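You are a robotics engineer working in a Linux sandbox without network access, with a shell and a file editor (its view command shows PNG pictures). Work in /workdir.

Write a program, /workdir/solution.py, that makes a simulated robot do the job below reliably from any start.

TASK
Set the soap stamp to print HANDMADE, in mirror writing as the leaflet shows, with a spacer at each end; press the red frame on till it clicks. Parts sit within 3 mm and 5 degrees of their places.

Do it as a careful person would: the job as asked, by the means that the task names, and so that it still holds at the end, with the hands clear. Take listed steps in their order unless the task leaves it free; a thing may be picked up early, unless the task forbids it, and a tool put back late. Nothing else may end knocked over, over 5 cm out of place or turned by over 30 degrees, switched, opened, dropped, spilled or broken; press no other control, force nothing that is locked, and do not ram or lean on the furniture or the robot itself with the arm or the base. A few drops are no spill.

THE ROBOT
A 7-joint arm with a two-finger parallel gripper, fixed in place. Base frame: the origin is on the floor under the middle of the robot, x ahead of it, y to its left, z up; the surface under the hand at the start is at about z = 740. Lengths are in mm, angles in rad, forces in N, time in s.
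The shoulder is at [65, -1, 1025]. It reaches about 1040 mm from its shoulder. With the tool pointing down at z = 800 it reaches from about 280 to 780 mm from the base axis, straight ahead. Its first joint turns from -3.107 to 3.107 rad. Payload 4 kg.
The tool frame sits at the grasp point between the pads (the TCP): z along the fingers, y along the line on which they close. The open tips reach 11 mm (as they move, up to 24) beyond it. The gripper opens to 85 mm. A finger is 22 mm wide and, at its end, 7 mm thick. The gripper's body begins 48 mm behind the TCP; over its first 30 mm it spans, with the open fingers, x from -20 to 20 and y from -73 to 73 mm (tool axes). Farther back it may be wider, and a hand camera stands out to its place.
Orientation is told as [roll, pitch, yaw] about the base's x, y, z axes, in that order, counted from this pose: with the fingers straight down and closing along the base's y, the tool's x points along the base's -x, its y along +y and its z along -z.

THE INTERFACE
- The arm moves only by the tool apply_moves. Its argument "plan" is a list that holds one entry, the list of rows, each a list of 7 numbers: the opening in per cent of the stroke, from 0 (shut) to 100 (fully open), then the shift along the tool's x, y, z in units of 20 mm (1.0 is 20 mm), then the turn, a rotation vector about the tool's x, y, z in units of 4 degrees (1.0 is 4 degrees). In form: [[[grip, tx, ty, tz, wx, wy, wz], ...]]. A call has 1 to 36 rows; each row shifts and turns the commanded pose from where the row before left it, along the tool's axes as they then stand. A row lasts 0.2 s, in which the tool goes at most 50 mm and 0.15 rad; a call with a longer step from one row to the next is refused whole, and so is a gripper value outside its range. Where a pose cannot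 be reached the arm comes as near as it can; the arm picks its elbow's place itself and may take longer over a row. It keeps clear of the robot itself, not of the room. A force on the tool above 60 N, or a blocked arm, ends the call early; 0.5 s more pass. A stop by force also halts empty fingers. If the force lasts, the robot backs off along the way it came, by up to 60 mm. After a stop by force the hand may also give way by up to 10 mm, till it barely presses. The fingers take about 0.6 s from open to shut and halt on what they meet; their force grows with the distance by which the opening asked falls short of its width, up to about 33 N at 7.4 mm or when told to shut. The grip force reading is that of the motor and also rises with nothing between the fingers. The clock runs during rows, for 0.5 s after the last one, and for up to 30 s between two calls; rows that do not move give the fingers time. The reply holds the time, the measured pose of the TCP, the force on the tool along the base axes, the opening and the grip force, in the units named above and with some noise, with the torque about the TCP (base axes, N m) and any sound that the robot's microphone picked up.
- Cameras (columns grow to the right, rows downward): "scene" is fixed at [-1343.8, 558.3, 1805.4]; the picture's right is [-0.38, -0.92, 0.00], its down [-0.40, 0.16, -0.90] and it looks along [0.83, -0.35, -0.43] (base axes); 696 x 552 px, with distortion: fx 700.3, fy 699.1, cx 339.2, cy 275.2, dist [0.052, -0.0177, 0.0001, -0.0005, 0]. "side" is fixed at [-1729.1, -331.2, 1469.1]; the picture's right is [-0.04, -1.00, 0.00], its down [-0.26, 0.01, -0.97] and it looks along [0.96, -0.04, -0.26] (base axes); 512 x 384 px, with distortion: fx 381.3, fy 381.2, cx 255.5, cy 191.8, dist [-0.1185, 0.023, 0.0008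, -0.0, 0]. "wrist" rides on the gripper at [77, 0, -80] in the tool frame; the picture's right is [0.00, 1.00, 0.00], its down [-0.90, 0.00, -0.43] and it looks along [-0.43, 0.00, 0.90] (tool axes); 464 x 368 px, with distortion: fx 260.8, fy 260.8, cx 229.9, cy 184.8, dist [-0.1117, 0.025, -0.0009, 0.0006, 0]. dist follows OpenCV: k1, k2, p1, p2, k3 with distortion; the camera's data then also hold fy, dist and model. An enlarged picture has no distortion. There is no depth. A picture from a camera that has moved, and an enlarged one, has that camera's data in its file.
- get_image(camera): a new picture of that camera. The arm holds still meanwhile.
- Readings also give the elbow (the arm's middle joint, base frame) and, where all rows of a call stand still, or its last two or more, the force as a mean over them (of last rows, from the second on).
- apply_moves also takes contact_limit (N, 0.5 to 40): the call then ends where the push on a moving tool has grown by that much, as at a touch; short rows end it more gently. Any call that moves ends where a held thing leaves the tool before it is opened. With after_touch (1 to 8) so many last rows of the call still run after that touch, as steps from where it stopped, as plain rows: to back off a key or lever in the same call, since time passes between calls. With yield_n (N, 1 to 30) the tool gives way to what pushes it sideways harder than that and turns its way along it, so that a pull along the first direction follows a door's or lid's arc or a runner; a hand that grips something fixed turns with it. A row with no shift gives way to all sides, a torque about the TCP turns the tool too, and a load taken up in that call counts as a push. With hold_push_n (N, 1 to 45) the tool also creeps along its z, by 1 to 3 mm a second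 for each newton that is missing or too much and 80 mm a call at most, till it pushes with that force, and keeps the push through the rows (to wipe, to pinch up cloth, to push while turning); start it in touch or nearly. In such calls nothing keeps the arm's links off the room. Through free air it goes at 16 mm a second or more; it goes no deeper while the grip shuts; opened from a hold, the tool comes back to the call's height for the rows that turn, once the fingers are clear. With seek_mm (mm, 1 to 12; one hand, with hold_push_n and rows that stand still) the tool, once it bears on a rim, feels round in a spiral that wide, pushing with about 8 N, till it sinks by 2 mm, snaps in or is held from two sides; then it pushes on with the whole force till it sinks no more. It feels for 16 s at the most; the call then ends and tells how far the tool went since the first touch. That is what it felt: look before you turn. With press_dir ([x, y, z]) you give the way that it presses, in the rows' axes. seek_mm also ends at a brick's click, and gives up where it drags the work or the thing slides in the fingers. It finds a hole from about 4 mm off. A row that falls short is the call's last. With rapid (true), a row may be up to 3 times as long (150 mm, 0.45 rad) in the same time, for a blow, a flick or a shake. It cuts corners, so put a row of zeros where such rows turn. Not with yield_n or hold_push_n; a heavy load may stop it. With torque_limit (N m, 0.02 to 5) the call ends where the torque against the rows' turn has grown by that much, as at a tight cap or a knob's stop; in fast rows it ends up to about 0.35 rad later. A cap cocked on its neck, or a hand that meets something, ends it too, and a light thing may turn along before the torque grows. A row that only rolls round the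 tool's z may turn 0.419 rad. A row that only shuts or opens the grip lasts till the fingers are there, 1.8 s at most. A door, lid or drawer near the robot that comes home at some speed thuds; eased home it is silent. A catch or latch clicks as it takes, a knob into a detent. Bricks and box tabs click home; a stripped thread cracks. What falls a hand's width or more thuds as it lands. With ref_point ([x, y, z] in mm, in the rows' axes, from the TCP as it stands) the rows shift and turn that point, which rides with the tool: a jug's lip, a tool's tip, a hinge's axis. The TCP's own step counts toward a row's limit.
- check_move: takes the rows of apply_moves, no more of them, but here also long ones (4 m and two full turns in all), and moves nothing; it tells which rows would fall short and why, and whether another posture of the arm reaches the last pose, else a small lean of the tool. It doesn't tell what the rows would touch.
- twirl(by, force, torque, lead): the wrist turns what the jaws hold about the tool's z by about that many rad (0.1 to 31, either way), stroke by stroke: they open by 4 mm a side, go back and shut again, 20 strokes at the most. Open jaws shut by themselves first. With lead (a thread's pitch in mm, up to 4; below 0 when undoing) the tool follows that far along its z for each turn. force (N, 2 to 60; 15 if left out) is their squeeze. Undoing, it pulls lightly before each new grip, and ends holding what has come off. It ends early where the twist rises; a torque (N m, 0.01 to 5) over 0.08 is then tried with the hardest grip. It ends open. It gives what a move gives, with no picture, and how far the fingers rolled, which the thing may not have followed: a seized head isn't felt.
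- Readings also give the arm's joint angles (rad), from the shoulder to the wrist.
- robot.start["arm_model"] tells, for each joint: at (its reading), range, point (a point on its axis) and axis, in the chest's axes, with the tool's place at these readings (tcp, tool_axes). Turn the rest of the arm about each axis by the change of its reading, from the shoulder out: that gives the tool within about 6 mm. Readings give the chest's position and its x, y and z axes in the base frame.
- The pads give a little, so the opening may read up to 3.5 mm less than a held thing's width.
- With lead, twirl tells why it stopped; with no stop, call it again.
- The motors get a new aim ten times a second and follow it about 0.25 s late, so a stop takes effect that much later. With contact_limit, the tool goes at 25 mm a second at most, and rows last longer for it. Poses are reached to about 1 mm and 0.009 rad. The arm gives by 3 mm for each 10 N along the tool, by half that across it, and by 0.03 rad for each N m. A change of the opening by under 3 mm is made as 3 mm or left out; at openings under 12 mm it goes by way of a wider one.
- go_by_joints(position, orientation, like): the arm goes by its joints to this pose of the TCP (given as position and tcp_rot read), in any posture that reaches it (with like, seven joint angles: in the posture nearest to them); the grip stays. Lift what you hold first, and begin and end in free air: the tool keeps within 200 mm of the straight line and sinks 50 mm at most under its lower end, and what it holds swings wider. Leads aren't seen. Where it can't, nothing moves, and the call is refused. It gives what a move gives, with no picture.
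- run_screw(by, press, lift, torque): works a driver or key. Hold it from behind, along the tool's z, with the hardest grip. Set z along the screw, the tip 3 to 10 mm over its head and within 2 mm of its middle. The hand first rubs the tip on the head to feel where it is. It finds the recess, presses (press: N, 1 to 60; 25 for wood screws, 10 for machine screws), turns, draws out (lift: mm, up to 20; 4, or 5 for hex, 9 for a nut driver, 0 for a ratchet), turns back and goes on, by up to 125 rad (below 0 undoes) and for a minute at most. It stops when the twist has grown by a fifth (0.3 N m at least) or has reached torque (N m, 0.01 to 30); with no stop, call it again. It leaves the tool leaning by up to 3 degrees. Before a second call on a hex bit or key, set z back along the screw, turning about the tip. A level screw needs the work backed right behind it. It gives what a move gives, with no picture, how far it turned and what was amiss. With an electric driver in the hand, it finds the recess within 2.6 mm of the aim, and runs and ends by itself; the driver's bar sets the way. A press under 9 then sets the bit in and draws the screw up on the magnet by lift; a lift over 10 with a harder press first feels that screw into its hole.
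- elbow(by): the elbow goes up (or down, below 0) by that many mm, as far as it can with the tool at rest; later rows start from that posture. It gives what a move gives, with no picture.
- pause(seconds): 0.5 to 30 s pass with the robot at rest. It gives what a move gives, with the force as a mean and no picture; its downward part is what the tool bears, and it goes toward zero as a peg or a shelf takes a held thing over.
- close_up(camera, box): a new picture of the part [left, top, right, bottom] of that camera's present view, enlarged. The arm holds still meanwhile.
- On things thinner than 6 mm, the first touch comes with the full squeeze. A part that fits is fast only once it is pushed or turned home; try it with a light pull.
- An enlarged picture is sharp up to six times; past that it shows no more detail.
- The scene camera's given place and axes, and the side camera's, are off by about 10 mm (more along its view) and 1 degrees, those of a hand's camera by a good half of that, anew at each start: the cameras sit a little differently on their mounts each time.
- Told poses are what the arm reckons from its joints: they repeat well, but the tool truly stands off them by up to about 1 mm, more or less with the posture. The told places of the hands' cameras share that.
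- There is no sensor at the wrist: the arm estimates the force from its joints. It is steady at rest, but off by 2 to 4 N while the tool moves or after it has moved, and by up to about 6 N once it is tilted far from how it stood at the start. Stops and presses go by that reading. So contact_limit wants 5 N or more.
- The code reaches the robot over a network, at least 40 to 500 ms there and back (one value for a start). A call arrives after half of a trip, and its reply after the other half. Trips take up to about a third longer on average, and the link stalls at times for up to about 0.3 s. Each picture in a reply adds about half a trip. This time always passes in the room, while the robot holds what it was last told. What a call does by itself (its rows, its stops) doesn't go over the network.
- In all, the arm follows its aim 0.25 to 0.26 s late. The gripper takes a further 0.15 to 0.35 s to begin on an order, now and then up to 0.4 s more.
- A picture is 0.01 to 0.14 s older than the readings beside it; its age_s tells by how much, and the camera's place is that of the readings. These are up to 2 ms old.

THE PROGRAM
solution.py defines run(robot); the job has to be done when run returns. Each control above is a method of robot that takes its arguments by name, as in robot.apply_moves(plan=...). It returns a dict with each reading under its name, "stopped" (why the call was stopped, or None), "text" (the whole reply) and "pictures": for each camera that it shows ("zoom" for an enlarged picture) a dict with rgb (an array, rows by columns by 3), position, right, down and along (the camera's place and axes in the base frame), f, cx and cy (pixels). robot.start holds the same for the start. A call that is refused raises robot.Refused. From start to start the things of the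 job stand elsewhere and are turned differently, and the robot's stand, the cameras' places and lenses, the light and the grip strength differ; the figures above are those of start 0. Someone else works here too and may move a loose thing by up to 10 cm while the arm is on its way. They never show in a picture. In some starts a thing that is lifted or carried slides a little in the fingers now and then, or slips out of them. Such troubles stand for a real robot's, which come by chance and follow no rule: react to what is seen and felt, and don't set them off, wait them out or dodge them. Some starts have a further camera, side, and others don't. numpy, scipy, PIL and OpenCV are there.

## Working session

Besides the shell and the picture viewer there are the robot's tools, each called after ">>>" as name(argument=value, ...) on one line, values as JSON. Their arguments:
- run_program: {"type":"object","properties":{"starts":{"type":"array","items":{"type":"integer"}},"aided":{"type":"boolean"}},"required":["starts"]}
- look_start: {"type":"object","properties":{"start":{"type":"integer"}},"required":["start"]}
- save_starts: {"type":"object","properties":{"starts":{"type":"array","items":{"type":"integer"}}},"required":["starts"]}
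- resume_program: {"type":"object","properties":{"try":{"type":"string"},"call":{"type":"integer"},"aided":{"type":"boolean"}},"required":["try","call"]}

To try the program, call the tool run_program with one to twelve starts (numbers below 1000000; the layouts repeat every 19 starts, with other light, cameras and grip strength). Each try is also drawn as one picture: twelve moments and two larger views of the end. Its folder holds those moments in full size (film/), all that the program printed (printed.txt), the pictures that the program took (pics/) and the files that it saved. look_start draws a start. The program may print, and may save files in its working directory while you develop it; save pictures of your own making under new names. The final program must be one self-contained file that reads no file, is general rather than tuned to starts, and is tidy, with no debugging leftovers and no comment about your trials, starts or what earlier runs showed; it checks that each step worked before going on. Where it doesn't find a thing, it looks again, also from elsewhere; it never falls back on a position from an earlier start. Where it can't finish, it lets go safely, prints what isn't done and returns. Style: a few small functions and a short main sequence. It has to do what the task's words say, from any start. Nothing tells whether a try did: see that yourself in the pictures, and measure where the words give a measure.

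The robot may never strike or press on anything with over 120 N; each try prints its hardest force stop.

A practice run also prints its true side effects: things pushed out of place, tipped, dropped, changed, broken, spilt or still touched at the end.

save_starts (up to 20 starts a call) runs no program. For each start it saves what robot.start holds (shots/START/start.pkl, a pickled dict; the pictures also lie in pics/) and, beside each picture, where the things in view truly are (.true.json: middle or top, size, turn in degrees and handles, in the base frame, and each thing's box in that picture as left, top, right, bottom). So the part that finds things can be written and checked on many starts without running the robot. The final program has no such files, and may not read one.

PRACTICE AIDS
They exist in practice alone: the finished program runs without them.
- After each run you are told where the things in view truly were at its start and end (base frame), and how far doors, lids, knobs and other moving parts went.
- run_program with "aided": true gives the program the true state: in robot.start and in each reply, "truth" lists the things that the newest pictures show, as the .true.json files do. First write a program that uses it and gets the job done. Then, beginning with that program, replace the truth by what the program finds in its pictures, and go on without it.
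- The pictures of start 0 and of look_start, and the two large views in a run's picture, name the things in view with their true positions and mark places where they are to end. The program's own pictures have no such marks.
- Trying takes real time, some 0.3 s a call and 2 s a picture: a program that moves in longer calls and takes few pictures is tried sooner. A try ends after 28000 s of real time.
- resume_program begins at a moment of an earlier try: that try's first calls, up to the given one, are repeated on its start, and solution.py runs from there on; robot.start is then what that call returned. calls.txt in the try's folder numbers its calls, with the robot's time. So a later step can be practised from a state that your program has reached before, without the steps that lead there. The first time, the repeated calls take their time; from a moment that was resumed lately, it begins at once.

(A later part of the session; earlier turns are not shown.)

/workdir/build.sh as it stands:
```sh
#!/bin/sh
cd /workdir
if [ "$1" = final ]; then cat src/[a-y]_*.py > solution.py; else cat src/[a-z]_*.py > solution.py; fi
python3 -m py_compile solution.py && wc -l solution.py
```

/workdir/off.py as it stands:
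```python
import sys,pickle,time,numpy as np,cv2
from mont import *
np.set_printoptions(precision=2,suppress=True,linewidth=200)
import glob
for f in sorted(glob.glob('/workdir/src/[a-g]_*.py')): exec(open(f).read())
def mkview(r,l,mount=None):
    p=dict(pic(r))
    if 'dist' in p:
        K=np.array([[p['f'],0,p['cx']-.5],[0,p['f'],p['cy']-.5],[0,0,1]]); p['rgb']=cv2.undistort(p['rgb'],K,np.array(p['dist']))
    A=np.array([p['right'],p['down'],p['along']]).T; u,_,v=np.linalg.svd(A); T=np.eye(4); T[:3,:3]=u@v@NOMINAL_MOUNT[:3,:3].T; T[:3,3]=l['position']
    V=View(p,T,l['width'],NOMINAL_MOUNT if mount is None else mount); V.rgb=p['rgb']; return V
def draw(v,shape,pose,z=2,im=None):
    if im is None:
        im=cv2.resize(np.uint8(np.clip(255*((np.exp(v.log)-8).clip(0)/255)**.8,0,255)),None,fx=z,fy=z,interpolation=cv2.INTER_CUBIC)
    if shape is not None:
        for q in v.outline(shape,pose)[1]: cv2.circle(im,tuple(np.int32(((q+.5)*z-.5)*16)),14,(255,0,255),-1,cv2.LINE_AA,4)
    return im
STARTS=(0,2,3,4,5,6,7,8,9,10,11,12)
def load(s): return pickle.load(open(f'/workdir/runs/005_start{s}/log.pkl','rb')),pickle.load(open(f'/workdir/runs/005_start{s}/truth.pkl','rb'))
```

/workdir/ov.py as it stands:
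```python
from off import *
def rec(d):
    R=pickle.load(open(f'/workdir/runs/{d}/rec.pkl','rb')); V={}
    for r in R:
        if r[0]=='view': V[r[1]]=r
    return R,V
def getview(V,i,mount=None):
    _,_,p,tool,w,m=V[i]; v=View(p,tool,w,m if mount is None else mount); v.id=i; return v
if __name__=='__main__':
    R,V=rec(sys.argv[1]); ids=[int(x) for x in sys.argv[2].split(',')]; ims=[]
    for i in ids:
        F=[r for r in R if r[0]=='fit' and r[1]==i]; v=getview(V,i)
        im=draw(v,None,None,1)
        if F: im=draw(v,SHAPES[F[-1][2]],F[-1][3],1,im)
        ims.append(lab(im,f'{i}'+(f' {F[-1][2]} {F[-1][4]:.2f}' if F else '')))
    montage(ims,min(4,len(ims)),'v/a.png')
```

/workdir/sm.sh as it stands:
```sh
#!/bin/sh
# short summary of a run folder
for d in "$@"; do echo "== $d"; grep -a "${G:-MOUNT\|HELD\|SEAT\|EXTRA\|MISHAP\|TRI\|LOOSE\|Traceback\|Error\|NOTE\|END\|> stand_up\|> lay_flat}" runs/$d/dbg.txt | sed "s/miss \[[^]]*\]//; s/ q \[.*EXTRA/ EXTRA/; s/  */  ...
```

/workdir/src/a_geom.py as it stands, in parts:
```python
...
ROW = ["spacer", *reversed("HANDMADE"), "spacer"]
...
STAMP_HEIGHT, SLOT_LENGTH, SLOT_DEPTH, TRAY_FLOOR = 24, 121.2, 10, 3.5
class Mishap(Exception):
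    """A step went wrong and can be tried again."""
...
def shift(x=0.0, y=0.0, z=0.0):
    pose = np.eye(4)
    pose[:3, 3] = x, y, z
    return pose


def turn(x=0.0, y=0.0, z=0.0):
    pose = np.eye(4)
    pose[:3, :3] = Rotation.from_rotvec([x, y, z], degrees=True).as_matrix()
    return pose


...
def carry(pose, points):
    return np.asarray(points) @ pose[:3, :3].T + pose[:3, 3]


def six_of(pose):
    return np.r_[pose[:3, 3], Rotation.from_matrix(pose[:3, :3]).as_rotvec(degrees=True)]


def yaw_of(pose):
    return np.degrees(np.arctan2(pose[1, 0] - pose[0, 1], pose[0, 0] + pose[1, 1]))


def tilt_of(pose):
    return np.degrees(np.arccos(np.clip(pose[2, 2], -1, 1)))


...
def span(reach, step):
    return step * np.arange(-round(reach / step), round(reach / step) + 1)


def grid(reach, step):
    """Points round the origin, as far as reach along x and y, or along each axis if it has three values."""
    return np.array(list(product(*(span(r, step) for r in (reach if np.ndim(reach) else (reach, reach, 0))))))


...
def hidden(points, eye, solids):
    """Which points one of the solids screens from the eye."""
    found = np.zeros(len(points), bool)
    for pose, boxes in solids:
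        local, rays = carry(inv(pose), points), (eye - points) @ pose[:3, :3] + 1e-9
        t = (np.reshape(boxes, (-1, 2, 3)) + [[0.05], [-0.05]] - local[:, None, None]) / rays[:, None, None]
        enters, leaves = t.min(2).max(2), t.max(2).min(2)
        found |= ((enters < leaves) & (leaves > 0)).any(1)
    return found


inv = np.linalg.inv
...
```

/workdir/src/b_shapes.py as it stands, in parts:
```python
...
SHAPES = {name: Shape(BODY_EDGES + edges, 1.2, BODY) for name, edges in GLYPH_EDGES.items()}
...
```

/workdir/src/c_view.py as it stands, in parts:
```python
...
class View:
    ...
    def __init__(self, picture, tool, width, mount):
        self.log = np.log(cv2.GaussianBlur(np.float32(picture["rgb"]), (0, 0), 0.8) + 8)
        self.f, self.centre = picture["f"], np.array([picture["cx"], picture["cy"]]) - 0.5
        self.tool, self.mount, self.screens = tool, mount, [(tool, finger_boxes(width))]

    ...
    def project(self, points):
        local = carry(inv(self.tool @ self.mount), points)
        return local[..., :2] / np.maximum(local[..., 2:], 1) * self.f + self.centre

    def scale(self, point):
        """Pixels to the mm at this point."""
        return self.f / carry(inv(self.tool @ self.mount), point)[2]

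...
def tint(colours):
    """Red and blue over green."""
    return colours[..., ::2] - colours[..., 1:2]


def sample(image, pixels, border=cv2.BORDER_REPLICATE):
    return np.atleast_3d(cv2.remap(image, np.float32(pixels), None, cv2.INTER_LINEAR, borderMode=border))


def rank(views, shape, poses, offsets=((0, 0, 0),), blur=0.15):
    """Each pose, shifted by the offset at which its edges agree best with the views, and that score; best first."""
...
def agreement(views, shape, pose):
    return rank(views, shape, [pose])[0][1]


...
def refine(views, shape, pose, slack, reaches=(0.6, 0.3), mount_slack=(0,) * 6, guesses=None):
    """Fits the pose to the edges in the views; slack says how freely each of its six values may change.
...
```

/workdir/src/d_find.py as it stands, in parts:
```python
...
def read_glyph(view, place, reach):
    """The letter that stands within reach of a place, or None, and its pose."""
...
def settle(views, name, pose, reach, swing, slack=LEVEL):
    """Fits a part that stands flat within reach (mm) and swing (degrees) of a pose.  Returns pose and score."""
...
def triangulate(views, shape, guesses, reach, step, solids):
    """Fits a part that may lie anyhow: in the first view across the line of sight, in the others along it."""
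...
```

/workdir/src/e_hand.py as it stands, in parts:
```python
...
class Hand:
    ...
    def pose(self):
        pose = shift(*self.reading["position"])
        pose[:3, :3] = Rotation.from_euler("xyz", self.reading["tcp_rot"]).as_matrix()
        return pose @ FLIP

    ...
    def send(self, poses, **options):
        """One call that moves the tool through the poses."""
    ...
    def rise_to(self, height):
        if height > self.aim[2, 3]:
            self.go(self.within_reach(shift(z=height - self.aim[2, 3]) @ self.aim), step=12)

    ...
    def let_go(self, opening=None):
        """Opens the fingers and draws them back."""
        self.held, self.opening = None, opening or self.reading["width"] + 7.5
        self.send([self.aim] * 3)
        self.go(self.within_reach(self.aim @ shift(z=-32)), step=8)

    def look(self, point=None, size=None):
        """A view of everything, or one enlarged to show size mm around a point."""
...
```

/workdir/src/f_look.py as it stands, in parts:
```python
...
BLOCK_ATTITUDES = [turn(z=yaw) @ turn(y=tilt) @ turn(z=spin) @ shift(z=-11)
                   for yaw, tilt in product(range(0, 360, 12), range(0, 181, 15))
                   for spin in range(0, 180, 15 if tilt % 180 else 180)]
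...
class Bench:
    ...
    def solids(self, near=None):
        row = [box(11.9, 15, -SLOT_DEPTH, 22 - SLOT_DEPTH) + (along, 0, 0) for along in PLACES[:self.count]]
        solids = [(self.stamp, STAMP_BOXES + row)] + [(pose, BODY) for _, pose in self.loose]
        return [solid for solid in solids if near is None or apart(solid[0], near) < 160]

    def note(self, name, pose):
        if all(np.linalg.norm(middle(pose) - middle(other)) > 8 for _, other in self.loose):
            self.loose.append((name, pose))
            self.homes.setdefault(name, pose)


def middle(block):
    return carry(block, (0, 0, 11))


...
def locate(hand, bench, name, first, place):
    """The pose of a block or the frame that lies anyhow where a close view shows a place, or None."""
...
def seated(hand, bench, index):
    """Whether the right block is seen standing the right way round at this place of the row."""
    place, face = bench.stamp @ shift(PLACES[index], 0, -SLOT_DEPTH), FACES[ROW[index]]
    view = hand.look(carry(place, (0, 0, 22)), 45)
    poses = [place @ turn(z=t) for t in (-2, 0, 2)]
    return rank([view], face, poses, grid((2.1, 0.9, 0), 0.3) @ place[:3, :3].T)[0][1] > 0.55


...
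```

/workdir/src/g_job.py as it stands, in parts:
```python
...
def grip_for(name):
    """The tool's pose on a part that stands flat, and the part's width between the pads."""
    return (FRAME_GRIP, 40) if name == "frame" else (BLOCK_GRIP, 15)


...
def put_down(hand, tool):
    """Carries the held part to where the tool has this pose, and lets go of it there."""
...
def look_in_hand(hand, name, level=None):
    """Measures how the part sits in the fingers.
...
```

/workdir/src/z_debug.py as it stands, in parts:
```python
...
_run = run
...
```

View /workdir/v/a.png

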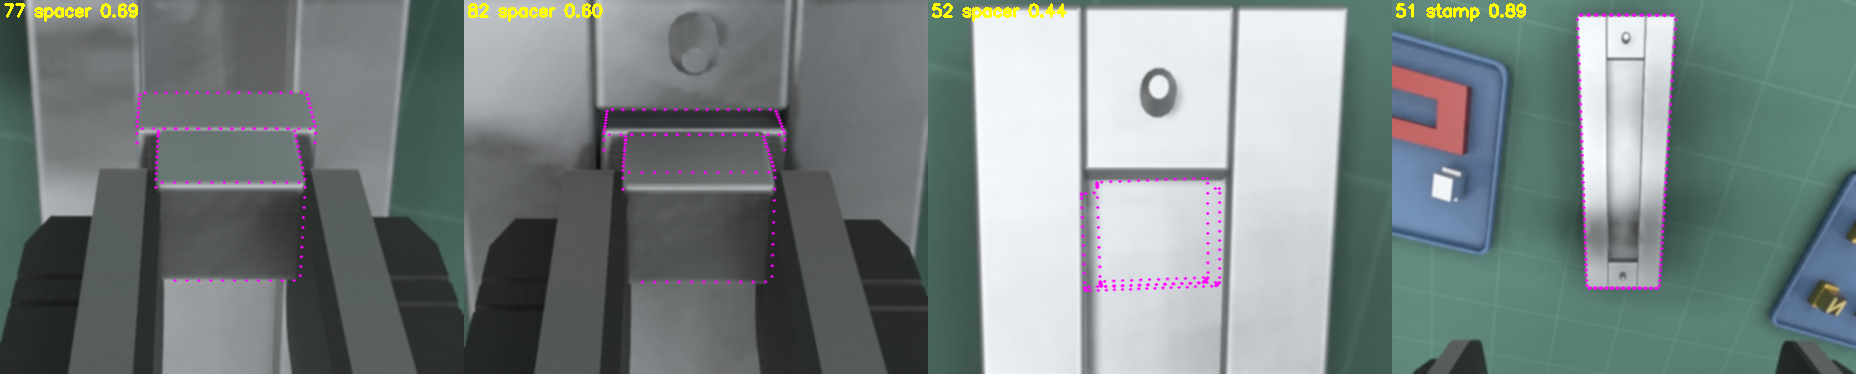

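```bash
cd /workdir; cat > p1.py <<'E'
from ov import *
import cProfile,pstats
R,V=rec('010_start10')
T=[r for r in R if r[0]=='tri']
print([(t[1],six_of(t[2])[:3]) for t in T])
t=T[-1]; views=[getview(V,i) for i in t[1]]
t0=time.time()
pr=cProfile.Profile(); pr.enable()
p,s=triangulate(views,SHAPES['block'],[t[2]@a for a in BLOCK_ATTITUDES],t[3],t[4],t[5])
pr.disable(); print(six_of(p),s,time.time()-t0, len(SHAPES['block'].points))
pstats.Stats(pr).sort_stats('cumtime').print_stats(14)
E
python3 p1.py 2>&1 | cut -c1-150; env | grep -i "thread\|omp"
```

```text
[([28, 31, 33, 35], array([257.8 , 514.46, 753.09])), ([29, 38, 40, 42], array([300.74, 469.48, 753.09])), ([56, 58, 60, 62], array([342.42, 447.34, 7
[340.55 450.55 744.28  -0.11  -0.48 -49.89] 0.7875185933632143 19.052717924118042 264
         3177295 function calls (3176243 primitive calls) in 19.046 seconds

   Ordered by: cumulative time
   List reduced from 242 to 14 due to restriction <14>

   ncalls  tottime  percall  cumtime  percall filename:lineno(function)
        1    0.002    0.002   19.046   19.046 <string>:62(triangulate)
        3    1.350    0.450   16.247    5.416 <string>:81(rank)
    47552    4.240    0.000    8.834    0.000 <string>:27(project)
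     4860    0.214    0.000    5.132    0.001 <string>:40(outline)
   100633    4.162    0.000    4.177    0.000 <string>:44(carry)
     9720    0.762    0.000    4.041    0.000 <string>:97(hidden)
     4860    0.086    0.000    3.449    0.001 <string>:35(shows)
   105391    3.201    0.000    3.201    0.000 {method 'reduce' of 'numpy.ufunc' objects}
       15    0.002    0.000    2.796    0.186 <string>:120(refine)
     5220    0.211    0.000    1.967    0.000 <string>:77(sample)
```

```bash
cd /workdir; cp -r src src_v2; python3 - <<'E'
import re
def sub(f,a,b,n=1):
    s=open(f).read(); assert s.count(a)>=1,(f,a); open(f,'w').write(s.replace(a,b) if n==0 else s.replace(a,b,n))
sub('src/a_geom.py','''        local, rays = carry(inv(pose), points), (eye - points) @ pose[:3, :3] + 1e-9
        t = (np.reshape(boxes, (-1, 2, 3)) + [[0.05], [-0.05]] - local[:, None, None]) / rays[:, None, None]
        enters, leaves = t.min(2).max(2), t.max(2).min(2)
        found |= ((enters < leaves) & (leaves > 0)).any(1)
''','''        local, rays = carry(inv(pose), points).T.copy(), pose[:3, :3].T @ (eye - points).T + 1e-9
        t = ((np.reshape(boxes, (-1, 2, 3)) + [[0.05], [-0.05]])[..., None] - local) / rays
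        enters, leaves = t.min(1).max(1), t.max(1).min(1)
        found |= ((enters < leaves) & (leaves > 0)).any(0)
''')
sub('src/c_view.py','''        self.f, self.centre = picture["f"], np.array([picture["cx"], picture["cy"]]) - 0.5
''','''        self.lens = np.array([[picture["f"], 0, picture["cx"] - 0.5], [0, picture["f"], picture["cy"] - 0.5], [0, 0, 1]])
''')
sub('src/c_view.py','''        local = carry(inv(self.tool @ self.mount), points)
        return local[..., :2] / np.maximum(local[..., 2:], 1) * self.f + self.centre
''','''        pixels = cv2.perspectiveTransform(points.reshape(1, -1, 3), self.lens @ inv(self.tool @ self.mount)[:3])
        return pixels.reshape(*points.shape[:-1], 2) if points.size else points[..., :2]
''')
sub('src/c_view.py','return self.f / carry','return self.lens[0, 0] / carry')
E
python3 p1.py 2>&1 | cut -c1-150
```

```text
[([28, 31, 33, 35], array([257.8 , 514.46, 753.09])), ([29, 38, 40, 42], array([300.74, 469.48, 753.09])), ([56, 58, 60, 62], array([342.42, 447.34, 7
[340.55 450.55 744.28  -0.59   0.14 130.11] 0.7875223282988634 9.333510160446167 264
         3235047 function calls (3233995 primitive calls) in 9.328 seconds

   Ordered by: cumulative time
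   List reduced from 243 to 14 due to restriction <14>

   ncalls  tottime  percall  cumtime  percall filename:lineno(function)
        1    0.003    0.003    9.328    9.328 <string>:62(triangulate)
        3    1.300    0.433    6.697    2.232 <string>:81(rank)
       15    0.002    0.000    2.628    0.175 <string>:120(refine)
    47552    0.286    0.000    2.342    0.000 <string>:27(project)
     7073    0.268    0.000    1.888    0.000 <string>:128(misfits)
     4860    0.202    0.000    1.837    0.000 <string>:40(outline)
     5220    0.188    0.000    1.811    0.000 <string>:77(sample)
```

```bash
cd /workdir; python3 ov.py 010_start10 28,31,33,35,29,38,40,42,56,58,60,62; grep -v "move\|best_spot" runs/010_start10/dbg.txt | head -40 | cut -c1-200
```

```text
[0] > do_job   real 0
[3] < settle (v3) stamp [437.79 408.49 764.     0.     0.    56.  ] = ([438.01 410.77 764.     0.     0.    57.28] 0.59)
[3] < find_stamp   = [ 438.01  410.77  764.     -0.     -0.   -122.72]
[21] < calibrate   = None
[21] MOUNT [-5.19  7.58  8.99 -0.32 -0.05  0.05] [ 441.96  396.67  764.09   -0.     -0.   -122.78]
[21] > review   real 53
[23] < settle (v23) stamp [ 441.96  396.67  764.09   -0.     -0.   -122.78] = ([ 441.97  396.43  764.09   -0.     -0.   -122.68] 0.90)
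[23] > set_block   real 60
[28] < read_glyph v28 [258.06 514.08 743.59   0.     0.     0.  ] 9 = (None [262.51 516.78 743.59   0.     0.   -45.  ])
[29] < read_glyph v29 [300.06 470.08 743.59   0.     0.     0.  ] 9 = (None [298.36 469.63 743.59   0.     0.   125.  ])
[35] < triangulate (v28 v31 v33 v35)  <4020> = ([260.43 514.8  743.17   1.72  -0.98 134.15] 0.57)
[35] TRI [28, 31, 33, 35] [260.61 514.56 754.17] tilt 2 score 0.57
[36] < read_glyph v36 [260.43 514.8  743.17   0.     0.   134.16] 2 = (None [261.13 514.1  743.17   0.     0.   133.  ])
[36] < identify   v28 = None
[36] LOOSE spacer
[42] < triangulate (v29 v38 v40 v42)  <4020> = ([301.87 470.68 743.1    0.03  -0.18 -47.03] 0.56)
[42] TRI [29, 38, 40, 42] [301.84 470.69 754.1 ] tilt 0 score 0.56
[43] < read_glyph v43 [301.87 470.68 743.1    0.     0.   -47.03] 2 = (None [302.07 470.73 743.1    0.     0.   -48.  ])
[43] < identify   v29 = None
[43] LOOSE spacer spacer
[43] < find_block   spacer = (spacer [301.87 470.68 743.1    0.     0.   -47.03])
[43] > pick   spacer [301.87 470.68 743.1    0.     0.   -47.03] real 226
[45] < settle (v45) spacer [301.87 470.68 743.1    0.     0.   -47.03] = ([301.61 470.43 743.1    0.     0.   -46.8 ] 0.67)
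[47] < settle (v45 v47) spacer [301.61 470.43 743.1    0.     0.   -46.8 ] = ([308.73 465.85 741.65   0.     0.   -45.83] 0.03)
[47] MISHAP pick the spacer is not where it was [305.3 466.2 817.3]
[47] > tidy_up   real 236
[49] > review   real 241
[51] < settle (v51) stamp [ 441.97  396.43  764.09   -0.     -0.   -122.68] = ([ 442.5   396.23  764.09   -0.     -0.   -122.68] 0.89)
[52] < seated   0 = False
[52] SEAT spacer [ 2.1 -0.9  2. ] 0.44 False
[54] < settle (v54) spacer [260.43 514.8  743.17   0.     0.   134.16] = ([260.48 514.7  743.17   0.     0.   133.09] 0.77)
[62] < triangulate (v56 v58 v60 v62)  <4020> = ([340.55 450.55 744.28  -0.11  -0.48 -49.89] 0.79)
[62] TRI [56, 58, 60, 62] [340.48 450.61 755.28] tilt 0 score 0.79
[63] < read_glyph v63 [340.55 450.55 744.28   0.     0.   -49.89] 2 = (None [340.75 450.35 744.28   0.     0.   -51.  ])
[63] < identify   v56 = None
[63] LOOSE spacer spacer
[63] > set_block   real 326
[63] < find_block   spacer = (spacer [340.55 450.55 744.28   0.     0.   -49.89])
[63] > pick   spacer [340.55 450.55 744.28   0.     0.   -49.89] real 326
[65] < settle (v65) spacer [340.55 450.55 744.28   0.     0.   -49.89] = ([340.19 450.7  744.28   0.     0.   -50.2 ] 0.66)
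```

View /workdir/v/a.png

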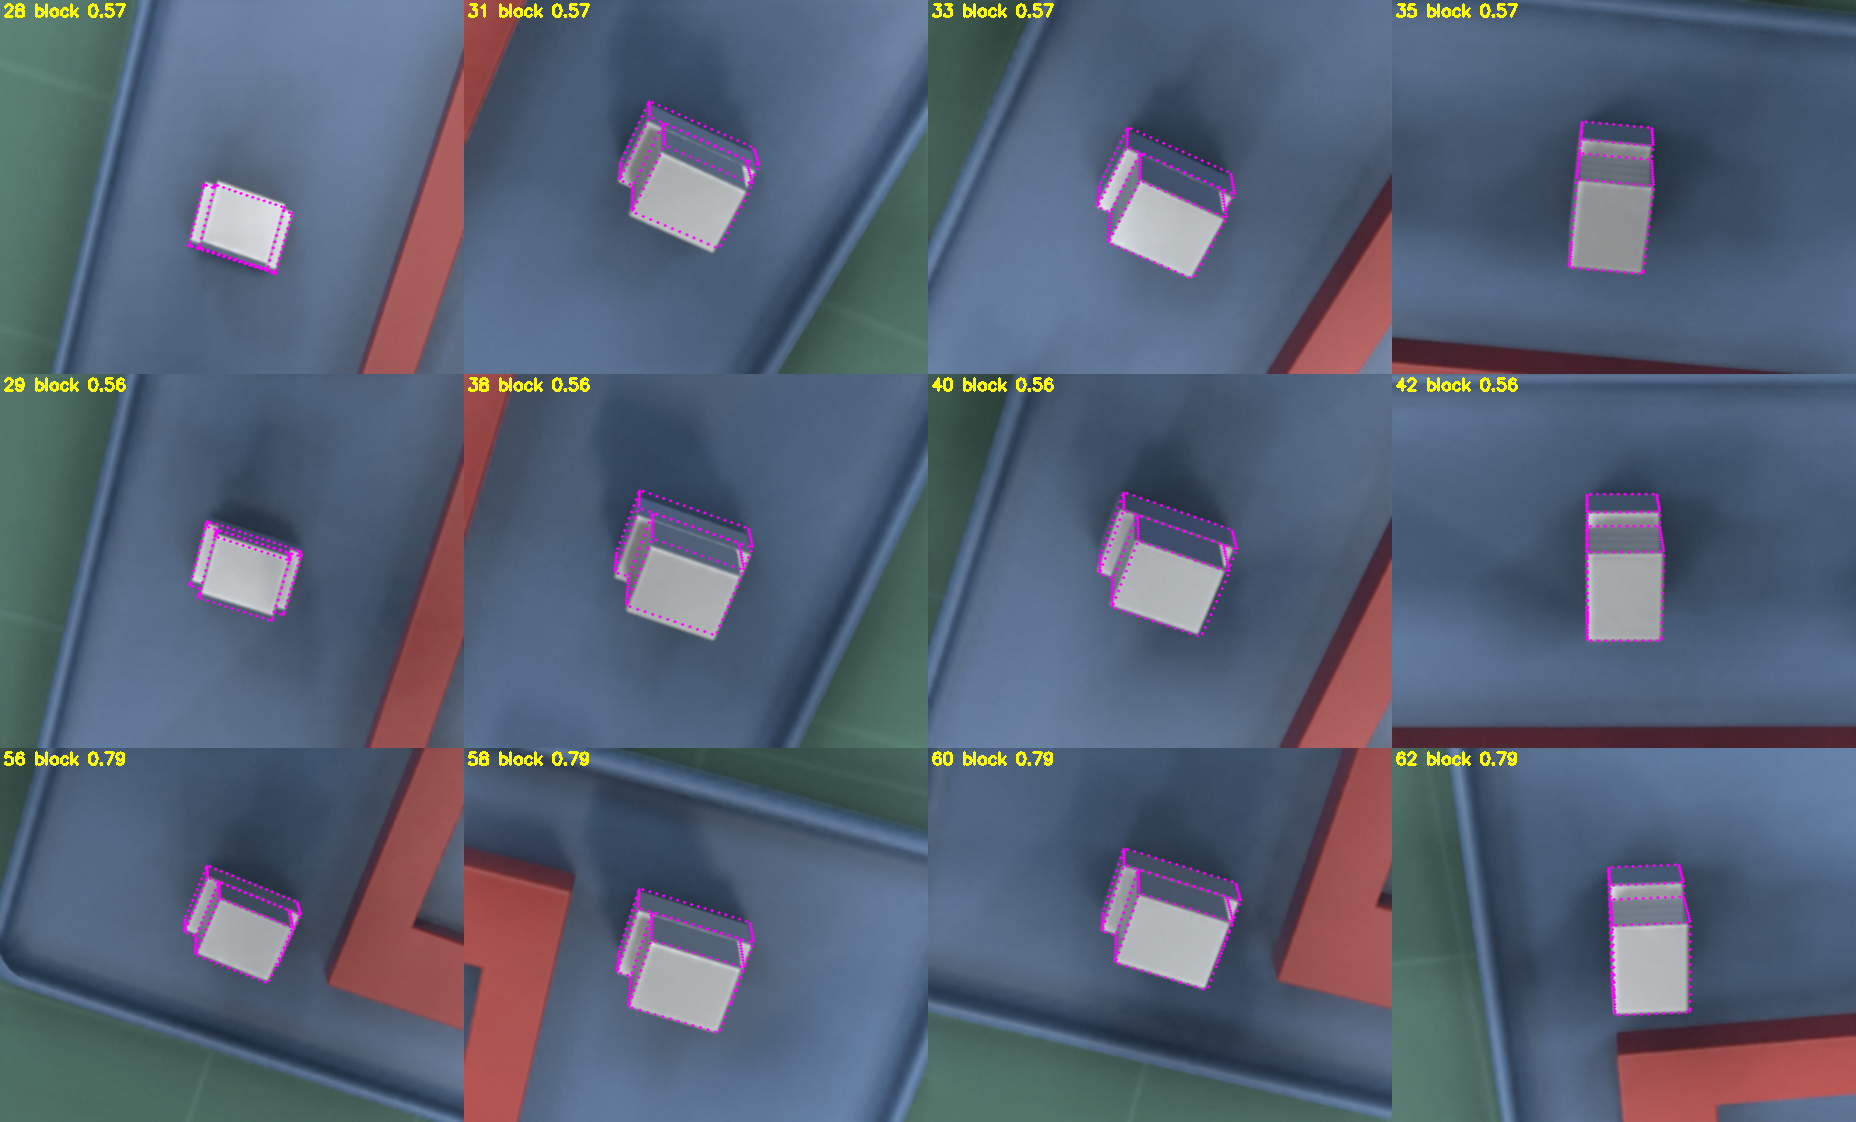

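```bash
cd /workdir; cat > ed.py <<'E'
def sub(f,a,b):
    f='/workdir/src/'+[x for x in __import__('os').listdir('/workdir/src') if x.startswith(f)][0]
    s=open(f).read(); assert s.count(a)==1,(f,s.count(a),a); open(f,'w').write(s.replace(a,b))
E
python3 - <<'E'
from ed import sub
sub('c','''def agreement(views, shape, pose):
    return rank(views, shape, [pose])[0][1]
''','''def agreement(view, shape, pose, give=0):
    """How well the shape's edges are seen there, or up to give mm aside."""
    return rank([view], shape, [pose], grid(give, 0.3))[0][1]
''')
sub('d','''    """The letter that stands within reach of a place, or None, and its pose."""''','''    """The letter that stands within reach of a place, or None, and its pose."""''')
sub('d','''    return pose, agreement(views[-1:], shape, pose)
''','''    return pose, agreement(views[-1], shape, pose)


def read_block(view, place, reach):
    """The name of the block that stands upright within reach of a place, or None, and its pose."""
    letter, pose = read_glyph(view, place, reach)
    if letter:
        return letter, pose
    pose, score = settle([view], "spacer", place, reach, 90, FLAT)
    red, blue = tint(sample(view.log, view.project(carry(pose, [grid(4, 1) + (0, 0, 22)])))).mean((0, 1))
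    return "spacer" if score > 0.6 and abs(red - blue) < 0.3 else None, pose
''')
sub('d','''LEVEL = (2, 2, 2, 0, 0, 3)  # slack for a part that stands flat
FREE = (3, 3, 3, 5, 5, 5)
''','''FLAT = (2, 2, 0, 0, 0, 3)  # slack for a part that stands flat on a known level,
LEVEL = (2, 2, 2, 0, 0, 3)  # on an unknown level,
FREE = (3, 3, 3, 5, 5, 5)  # and for one that lies anyhow
''')
sub('d','''    return rank(views, shape, poses)[0]
''','''    scores = [np.mean([agreement(view, shape, pose, 1.2) for view in views]) for pose in poses]
    return poses[np.argmax(scores)], max(scores)
''')
sub('e','''        self.reading, before, self.aim = self.robot.apply_moves(plan=[rows], **options), self.aim, poses[-1]
''','''        try:
            self.reading, before, self.aim = self.robot.apply_moves(plan=[rows], **options), self.aim, poses[-1]
        except self.robot.Refused as refusal:
            raise Mishap(f"a move was refused: {refusal}") from None
''')
sub('f','''    return pose if score > 0.5 else None
''','''    return pose if score > 0.55 else None
''')
sub('f','''    pose, name = locate(hand, bench, "block", first, place), "block"
    if pose is None:
        return
    if tilt_of(pose) < 6 and pose[2, 3] < bench.table + 7:
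        view, pose = hand.look(middle(pose), 50), shift(*pose[:3, 3]) @ turn(z=yaw_of(pose))
        letter, glyph = read_glyph(view, pose, 2)
        top = sample(view.log, view.project(carry(pose, [grid(4, 1) + (0, 0, 22)]))).mean((0, 1))
        name, pose = (letter, glyph) if letter else ("spacer" if abs(top[0] - top[2]) < 0.3 else name, pose)
    bench.note(name, pose)
''','''    pose = locate(hand, bench, "block", first, place)
    if pose is None:
        return
    upright = tilt_of(pose) < 6 and pose[2, 3] < bench.table + 7
    name, flat = read_block(hand.look(middle(pose), 50), shift(*pose[:3, 3]), 2) if upright else (None, None)
    bench.note(name or "block", flat if name else pose)
''')
sub('f','''            letter, pose = read_glyph(close, place @ shift(z=TRAY_FLOOR - 20), 9) if around is None else (None, None)
            if letter:
                bench.note(letter, pose)
''','''            name, pose = read_block(close, place @ shift(z=TRAY_FLOOR - 20), 9) if around is None else (None, None)
            if name:
                bench.note(name, pose)
''')
sub('f','min(agreement([view], shape, stamp) for view in views)','min(agreement(view, shape, stamp) for view in views)')
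sub('f','''    bench.count = next((k + 1 for k in reversed(range(len(ROW))) if k in bench.pictures and seated(hand, bench, k)), 0)
''','''    while bench.count and not seated(hand, bench, bench.count - 1):
        bench.count -= 1
        bench.pictures.pop(bench.count + 1, None)
''')
sub('g','LEVEL if len(views) > 1 else (2, 2, 0, 0, 0, 3))','LEVEL if len(views) > 1 else FLAT)')
sub('g','name, pose, 2, 4, (2, 2, 0, 0, 0, 3))[1]','name, pose, 2, 4, FLAT)[1]')
sub('g','''def look_in_hand(hand, name, level=None):''','''def look_in_hand(hand, bench, name, level=None):''')
sub('g','''    reach = (5, 0.5, 6) if name == "frame" else (0, 0.5, 9) if level is None else (5, 0.5, 0)
    poses = [view.tool @ shift(z=20) @ turn(y=pitch) @ shift(z=-20) @ hand.held for pitch in span(18, 2)]
    if level is not None:
        poses = [shift(z=level - pose[2, 3]) @ pose for pose in poses]
    pose, _ = rank([view], shape, poses, grid(reach, 0.5) @ view.tool[:3, :3].T, blur=0.25)[0]
    pose = refine([view], shape, pose, (*reach, 0, 3, 0.5) if name == "frame" else (*reach, 0, 0.5, 0))
    if agreement([view], shape, pose) < 0.35:
''','''    if level is None:
        slack = (5, 0.5, 6, 0, 3, 0.5) if name == "frame" else (0, 0.5, 9, 0, 0.5, 0)
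        poses = [view.tool @ shift(z=20) @ turn(y=pitch) @ shift(z=-20) @ hand.held for pitch in span(18, 2)]
    else:
        slack, poses = (5, 0.5, 0, 0, 0, 0), [shift(z=level - part[2, 3]) @ part]
        view.screens += bench.solids(part)
    pose, _ = rank([view], shape, poses, grid(slack[:3], 0.5) @ view.tool[:3, :3].T, blur=0.25)[0]
    pose = refine([view], shape, pose, slack)
    if agreement(view, shape, pose) < 0.35:
''')
sub('g','    look_in_hand(hand, name)\n','    look_in_hand(hand, bench, name)\n')
sub('g','look_in_hand(hand, name, bench.stamp[2, 3])','look_in_hand(hand, bench, name, bench.stamp[2, 3])')
sub('g','''            look_in_hand(hand, name, bench.stamp[2, 3] - SLOT_DEPTH)
            hand.send([bench.stamp @ shift(entry, 0, 0.3 - SLOT_DEPTH) @ inv(hand.held)] * 2)
''','''            look_in_hand(hand, bench, name, bench.stamp[2, 3] - SLOT_DEPTH)
            hand.send([bench.stamp @ shift(entry, 0, 0.3 - SLOT_DEPTH) @ inv(hand.held)] * 2)
''')
sub('g','''            hand.let_go()
            return
        hand.rise_to''','''            hand.let_go()
            bench.count += 1
            return
        hand.rise_to''')
sub('g','''def tidy_up(hand, bench):
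    """After a mishap: puts back what the hand still holds, and looks what lies where."""
    hand.rise_to(bench.stamp[2, 3] + 60)
    if hand.held is not None:
        put_down(hand, hand.origin)
    hand.rise_to(bench.stamp[2, 3] + 100)
''','''def withdraw(hand, bench):
    """Puts back what the hand still holds, and lifts it clear of everything."""
    if hand.held is not None:
        hand.rise_to(bench.stamp[2, 3] + 60)
        put_down(hand, hand.origin)
    hand.rise_to(bench.stamp[2, 3] + 120)


def tidy_up(hand, bench):
    """Looks what lies where after a mishap."""
    withdraw(hand, bench)
''')
sub('g','''    except Stuck as why:
        print(f"Not done: {why}; {bench.count} of {len(ROW)} blocks are set and the frame is not on")
    hand.rise_to(bench.stamp[2, 3] + 130)
''','''    except (Stuck, Mishap) as why:
        print(f"Not done: {why}; {bench.count} of {len(ROW)} blocks are set and the frame is not on")
    for _ in range(2):
        with suppress(Mishap):
            withdraw(hand, bench)
''')
sub('a','from itertools import product','from contextlib import suppress\nfrom itertools import product')
sub('z','''v = _H[-1]; h = a[0].held; _REC.append(("fit", v.id, a[1], v.tool @ h, agreement([v], SHAPES[a[1]], v.tool @ h), v.mount))
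            note("HELD", a[1], "level" if len(a) > 2 else "", six_of(grip_for(a[1])[0] @ h),''','''v = _H[-1]; h = a[0].held; _REC.append(("fit", v.id, a[2], v.tool @ h, agreement(v, SHAPES[a[2]], v.tool @ h), v.mount))
            note("HELD", a[2], "level" if len(a) > 3 else "", six_of(grip_for(a[2])[0] @ h),''')
sub('z','identify read_glyph settle','identify read_block settle')
E
python3 p1.py 2>&1 | head -2| cut -c1-150; cat > p2.py <<'E'
from ov import *
R,V=rec('010_start10')
for t in [r for r in R if r[0]=='tri']:
    views=[getview(V,i) for i in t[1]]
    print(read_block(views[0],t[2]@shift(z=743.6-t[2][2,3]),9)[0], settle([views[0]],'spacer',t[2]@shift(z=743.6-t[2][2,3]),9,90,FLAT)[1])
    p,s=triangulate(views,SHAPES['block'],[t[2]@a for a in BLOCK_ATTITUDES],t[3],t[4],t[5]); print(six_of(p),s)
E
python3 p2.py; ./build.sh
```

```text
[([28, 31, 33, 35], array([257.8 , 514.46, 753.09])), ([29, 38, 40, 42], array([300.74, 469.48, 753.09])), ([56, 58, 60, 62], array([342.42, 447.34, 7
[340.55 450.55 744.28  -0.59   0.14 130.11] 0.8178376778878489 11.525022029876709 264
None 0.5350872349140947
[260.43 514.8  743.17   1.73  -0.97 134.15] 0.758922379431018
spacer 0.6187191496733218
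[301.87 470.68 743.1    0.03  -0.18 -47.03] 0.7840055624306383
spacer 0.7143093107237314
[340.55 450.55 744.28  -0.59   0.14 130.11] 0.8178376778878489
1116 solution.py
```

```bash
cd /workdir; python3 - <<'E'
from ed import sub
sub('d','"spacer" if score > 0.6 and','"spacer" if score > 0.5 and')
sub('z','''def run(robot):
    try:
        _run(robot)
''','''class _Spy:
    def __init__(self, robot): self._r = robot
    def __getattr__(self, n): return getattr(self._r, n)
    def close_up(self, **k):
        r = self._r.close_up(**k); _REC.append(("truth", _N[0] + 1, r.get("truth"))); return r
def run(robot):
    try:
        _run(_Spy(robot))
''')
E
./build.sh
```

```text
1121 solution.py
```

>>> run_program(starts=[10], aided=true)

```text
start 10: the program ran to its end; ended at 934 s after 467 calls; force stops 0; side effects: none; picture: runs/011_start10/film.png
truly, at the start (base frame, mm): steel stamp block middle [443.0, 397.0, 755.0], turned -123.0 degrees; letter e block middle [618.0, 207.0, 756.0], turned -50.0 degrees; letter d block middle [577.0, 172.0, 756.0], turned -50.0 degrees; letter a block middle [631.0, 108.0, 756.0], turned -50.0 degrees; letter m block middle [564.0, 271.0, 756.0], turned -50.0 degrees; letter d block middle [672.0, 142.0, 756.0], turned -50.0 degrees; letter n block middle [523.0, 236.0, 756.0], turned -50.0 degrees; letter a block middle [645.0, 175.0, 756.0], turned -50.0 degrees; letter h block middle [604.0, 140.0, 756.0], turned -50.0 degrees; blank spacer middle [261.0, 515.0, 755.0], turned -47.0 degrees; blank spacer middle [302.0, 471.0, 755.0], turned -47.0 degrees; red keeper frame middle [321.0, 531.0, 749.0], turned -47.0 degrees; letter t block middle [550.0, 204.0, 756.0], turned -50.0 degrees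; letter l block middle [591.0, 239.0, 756.0], turned -50.0 degrees; type tray middle [597.0, 189.0, 745.0], turned -50.0 degrees; frame tray middle [303.0, 514.0, 745.0], turned -47.0 degrees
truly, at the end (base frame, mm): steel stamp block middle [443.0, 397.0, 755.0], turned -123.0 degrees; letter e block middle [466.0, 433.0, 766.0], turned -123.0 degrees; letter d block middle [459.0, 423.0, 766.0], turned -123.0 degrees; letter a block middle [428.0, 373.0, 766.0], turned -123.0 degrees; letter m block middle [447.0, 403.0, 766.0], turned -123.0 degrees; letter d block middle [441.0, 393.0, 766.0], turned -123.0 degrees; letter n block middle [434.0, 383.0, 766.0], turned -123.0 degrees; letter a block middle [453.0, 413.0, 766.0], turned -123.0 degrees; letter h block middle [421.0, 363.0, 766.0], turned -123.0 degrees; blank spacer middle [414.0, 352.0, 765.0], turned -123.0 degrees; blank spacer middle [472.0, 443.0, 765.0], turned -123.0 degrees; red keeper frame middle [443.0, 397.0, 769.0], turned -123.0 degrees; frame tray middle [302.0, 513.0, 745.0], turned -47.0 degrees; letter l block middle [591.0, 239.0, 756.0], turned -50.0 degrees; letter t block middle [550.0, 204.0, 756.0], turned -50.0 degrees; leaflet middle [616.0, 604.0, 873.0], turned -43.0 degrees
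```

```bash
cd /workdir; cat runs/011_start10/printed.txt; ./sm.sh 011_start10
```

```text
== 011_start10
[21] MOUNT [-4.74 6.56 10.77 -0.33 -0.13 -0.04] [ 442.04 396.81 762.1 -0. -0. -122.73]
[43] HELD spacer [ 0.58 -0.28 -0.84 0. -0.78 -0. ] 0.68 at [-50.09 -0.3 20.06]
[48] HELD spacer level [ 0.24 -0.28 0.31 0.07 -0.76 -0.05] 0.55 at [-52.28 0.31 -10. ]
[55] SEAT spacer [ 0.3 -0.3 -0. ] 0.87 True
[83] HELD E [ 0.62 -0.27 -0.34 0. 0.17 0. ] 0.86 at [-38.3 -0.07 20.05]
[88] HELD E level [-0.44 -0.3 1.01 -0. 0.21 -0.01] 0.74 at [-39.42 0.02 -10. ]
[95] SEAT E [ 0. -0.3 -0. ] 0.94 True
[109] HELD D [ 0.61 -0.29 0.3 -0. -0.1 0. ] 0.86 at [-26.3 0.03 21.1 ]
[114] HELD D level [ 0.11 -0.29 0.8 0.01 0.05 -0.01] 0.74 at [-27.39 0.24 -10. ]
[121] SEAT D [ 0. -0.6 -2. ] 0.94 True
[135] HELD A [ 0.62 -0.28 0.56 0. -0.42 -0. ] 0.87 at [-14.74 -0.88 21.05]
[140] HELD A level [ 0.3 -0.46 0.87 0.02 -0.39 0.02] 0.83 at [-15.68 -0.73 -10. ]
[147] SEAT A [ 0.3 -0.3 -0. ] 0.92 True
[161] HELD M [-0. -0.25 0.64 -0. 0.09 0. ] 0.84 at [-3.98 0.06 21.63]
[166] HELD M level [-0.45 -0.3 1.11 0. 0.2 0.01] 0.75 at [ -3.63 0.44 -10. ]
[173] SEAT M [ 0. 0. -2.] 0.93 True
[191] move 25 [770.6 185.1 847.9] F [-0.7, 0.7, -0.5] w 84.8 t 299.1 EXTRA ['out of reach, approached as far as the arm can: row 7 (row 7']
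[193] move 28 [768.7 184.8 847.4] F [0.2, 0.6, -0.2] w 84.8 t 301.2 EXTRA ['out of reach, approached as far as the arm can: row 2 (row 2']
[194] TRI [178, 190, 192, 194] [772.35 188.5 758.19] tilt 152 score 0.26
[194] LOOSE spacer N T H L A D
[200] TRI [179, 196, 198, 200] [772.14 170.79 733.43] tilt 141 score 0.30
[200] LOOSE spacer N T H L A D
[206] TRI [180, 202, 204, 206] [743.03 141.51 734.62] tilt 152 score 0.30
[206] LOOSE spacer N T H L A D
[212] TRI [181, 208, 210, 212] [713.53 121.19 725.54] tilt 132 score 0.38
[212] LOOSE spacer N T H L A D
[218] TRI [182, 214, 216, 218] [699.74 107.82 727.48] tilt 152 score 0.33
[218] LOOSE spacer N T H L A D
[224] TRI [183, 220, 222, 224] [658.98 95.96 757.04] tilt 132 score 0.38
[224] LOOSE spacer N T H L A D
[230] TRI [184, 226, 228, 230] [649.42 65.78 733.06] tilt 75 score 0.37
[230] LOOSE spacer N T H L A D
[236] TRI [185, 232, 234, 236] [637.64 35.86 734.26] tilt 152 score 0.32
[236] LOOSE spacer N T H L A D
[242] TRI [186, 238, 240, 242] [619.61 28.06 728.86] tilt 166 score 0.38
[242] LOOSE spacer N T H L A D
[248] TRI [187, 244, 246, 248] [602.29 0.81 734.89] tilt 152 score 0.30
[248] LOOSE spacer N T H L A D
[254] TRI [188, 250, 252, 254] [578.69 -22.5 734.01] tilt 157 score 0.32
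[254] LOOSE spacer N T H L A D
[268] HELD D [ 0. -0.3 1.41 -0. -0.06 -0. ] 0.86 at [ 9.16 -0.35 21.71]
[273] HELD D level [ 0.11 -0.29 0.9 -0.02 0.01 -0.03] 0.75 at [ 8.57 -0.21 -10. ]
[280] SEAT D [-0.3 0. 0. ] 0.94 True
[294] HELD N [ 0.62 -0.27 0.06 0. 0.19 -0. ] 0.86 at [21.55 -0.8 20.66]
[299] HELD N level [ 0.03 -0.33 0.8 0.01 0.28 -0.04] 0.72 at [ 19.57 -0.84 -10. ]
[306] SEAT N [ 0. 0. -2.] 0.93 True
[320] HELD A [ 0.61 -0.28 0.4 0. -0.01 -0. ] 0.87 at [33.72 -0.67 21.28]
[325] HELD A level [ 0.19 -0.33 0.91 0.02 0.01 -0.03] 0.81 at [ 31.98 -0.57 -10. ]
[332] SEAT A [ 0. -0.3 2. ] 0.91 True
[346] HELD H [ 0.63 -0.2 -0.7 -0. 0.16 0. ] 0.84 at [44.9 -0.26 20. ]
[351] HELD H level [-0.61 -0.32 1.1 -0.03 0.18 0.02] 0.69 at [ 42.38 0.06 -10. ]
[358] SEAT H [ 2.1 -0. -2. ] 0.59 True
[372] HELD spacer [ 0.59 -0.27 0.09 0. -0.96 -0. ] 0.77 at [57.96 18.36 21.4 ]
[377] HELD spacer level [ 0.49 -0.27 0.62 0.04 -0.87 -0.01] 0.69 at [56.75 19.02 0.01]
[380] HELD spacer [ 0.49 -0.21 -0.04 0.04 0.92 -0.01] 0.68 at [53.45 -0.1 19.55]
[382] move 5 7 [411.8 348.1 812.4] F [-1.6, 0.8, 0.2] w 14.7 t 799.0 EXTRA ['stopped in row 4: the force on the tool changed by as much a']
[387] HELD spacer [ 1.08 -0.06 -1.13 0.04 0.89 -0.01] 0.76 at [58.32 19.15 19.4 ]
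[392] HELD spacer level [ 0.06 -0.27 0.75 0.08 0.98 -0.02] 0.71 at [56.49 19.05 -0.02]
[395] HELD spacer [ 0.6 -0.3 -0.06 0.08 -0.77 -0.02] 0.72 at [53.99 0.91 19.56]
[397] move 5 7 [411.9 346.5 809.2] F [-1.0, -0.3, 1.3] w 14.7 t 817.7 EXTRA ['stopped in row 5: the force on the tool changed by as much a']
[402] HELD spacer [ 0.61 -0.16 -0.27 0.08 0.98 -0.01] 0.72 at [57.2 18.79 20.7 ]
[407] HELD spacer level [ 0.1 -0.26 0.67 0.1 1.02 -0.03] 0.71 at [56.47 18.62 -0.01]
[410] HELD spacer [ 0.65 -0.26 -0.14 0.11 -0.76 -0.02] 0.74 at [53.49 -0.96 20.28]
[415] HELD spacer level [ 0.09 -0.28 0.54 0.16 -0.66 -0.11] 0.45 at [ 52.69 -0.85 -10. ]
[422] SEAT spacer [-0.3 -0.3 -0. ] 0.78 True
[433] TRI [427, 429, 431, 433] [320.99 530.61 752.62] tilt 1 score 0.97
[449] HELD frame [-0.09 -0.17 -1.25 -0. 1.25 0.16] 0.90 at [-0.29 -0.28 19.45]
[464] move 2 [443.2 396.3 797.3] F [-7.1, -6.1, 29.5] w 19.8 t 927.5 EXTRA ['heard: snap']
[467] END real 1233
```

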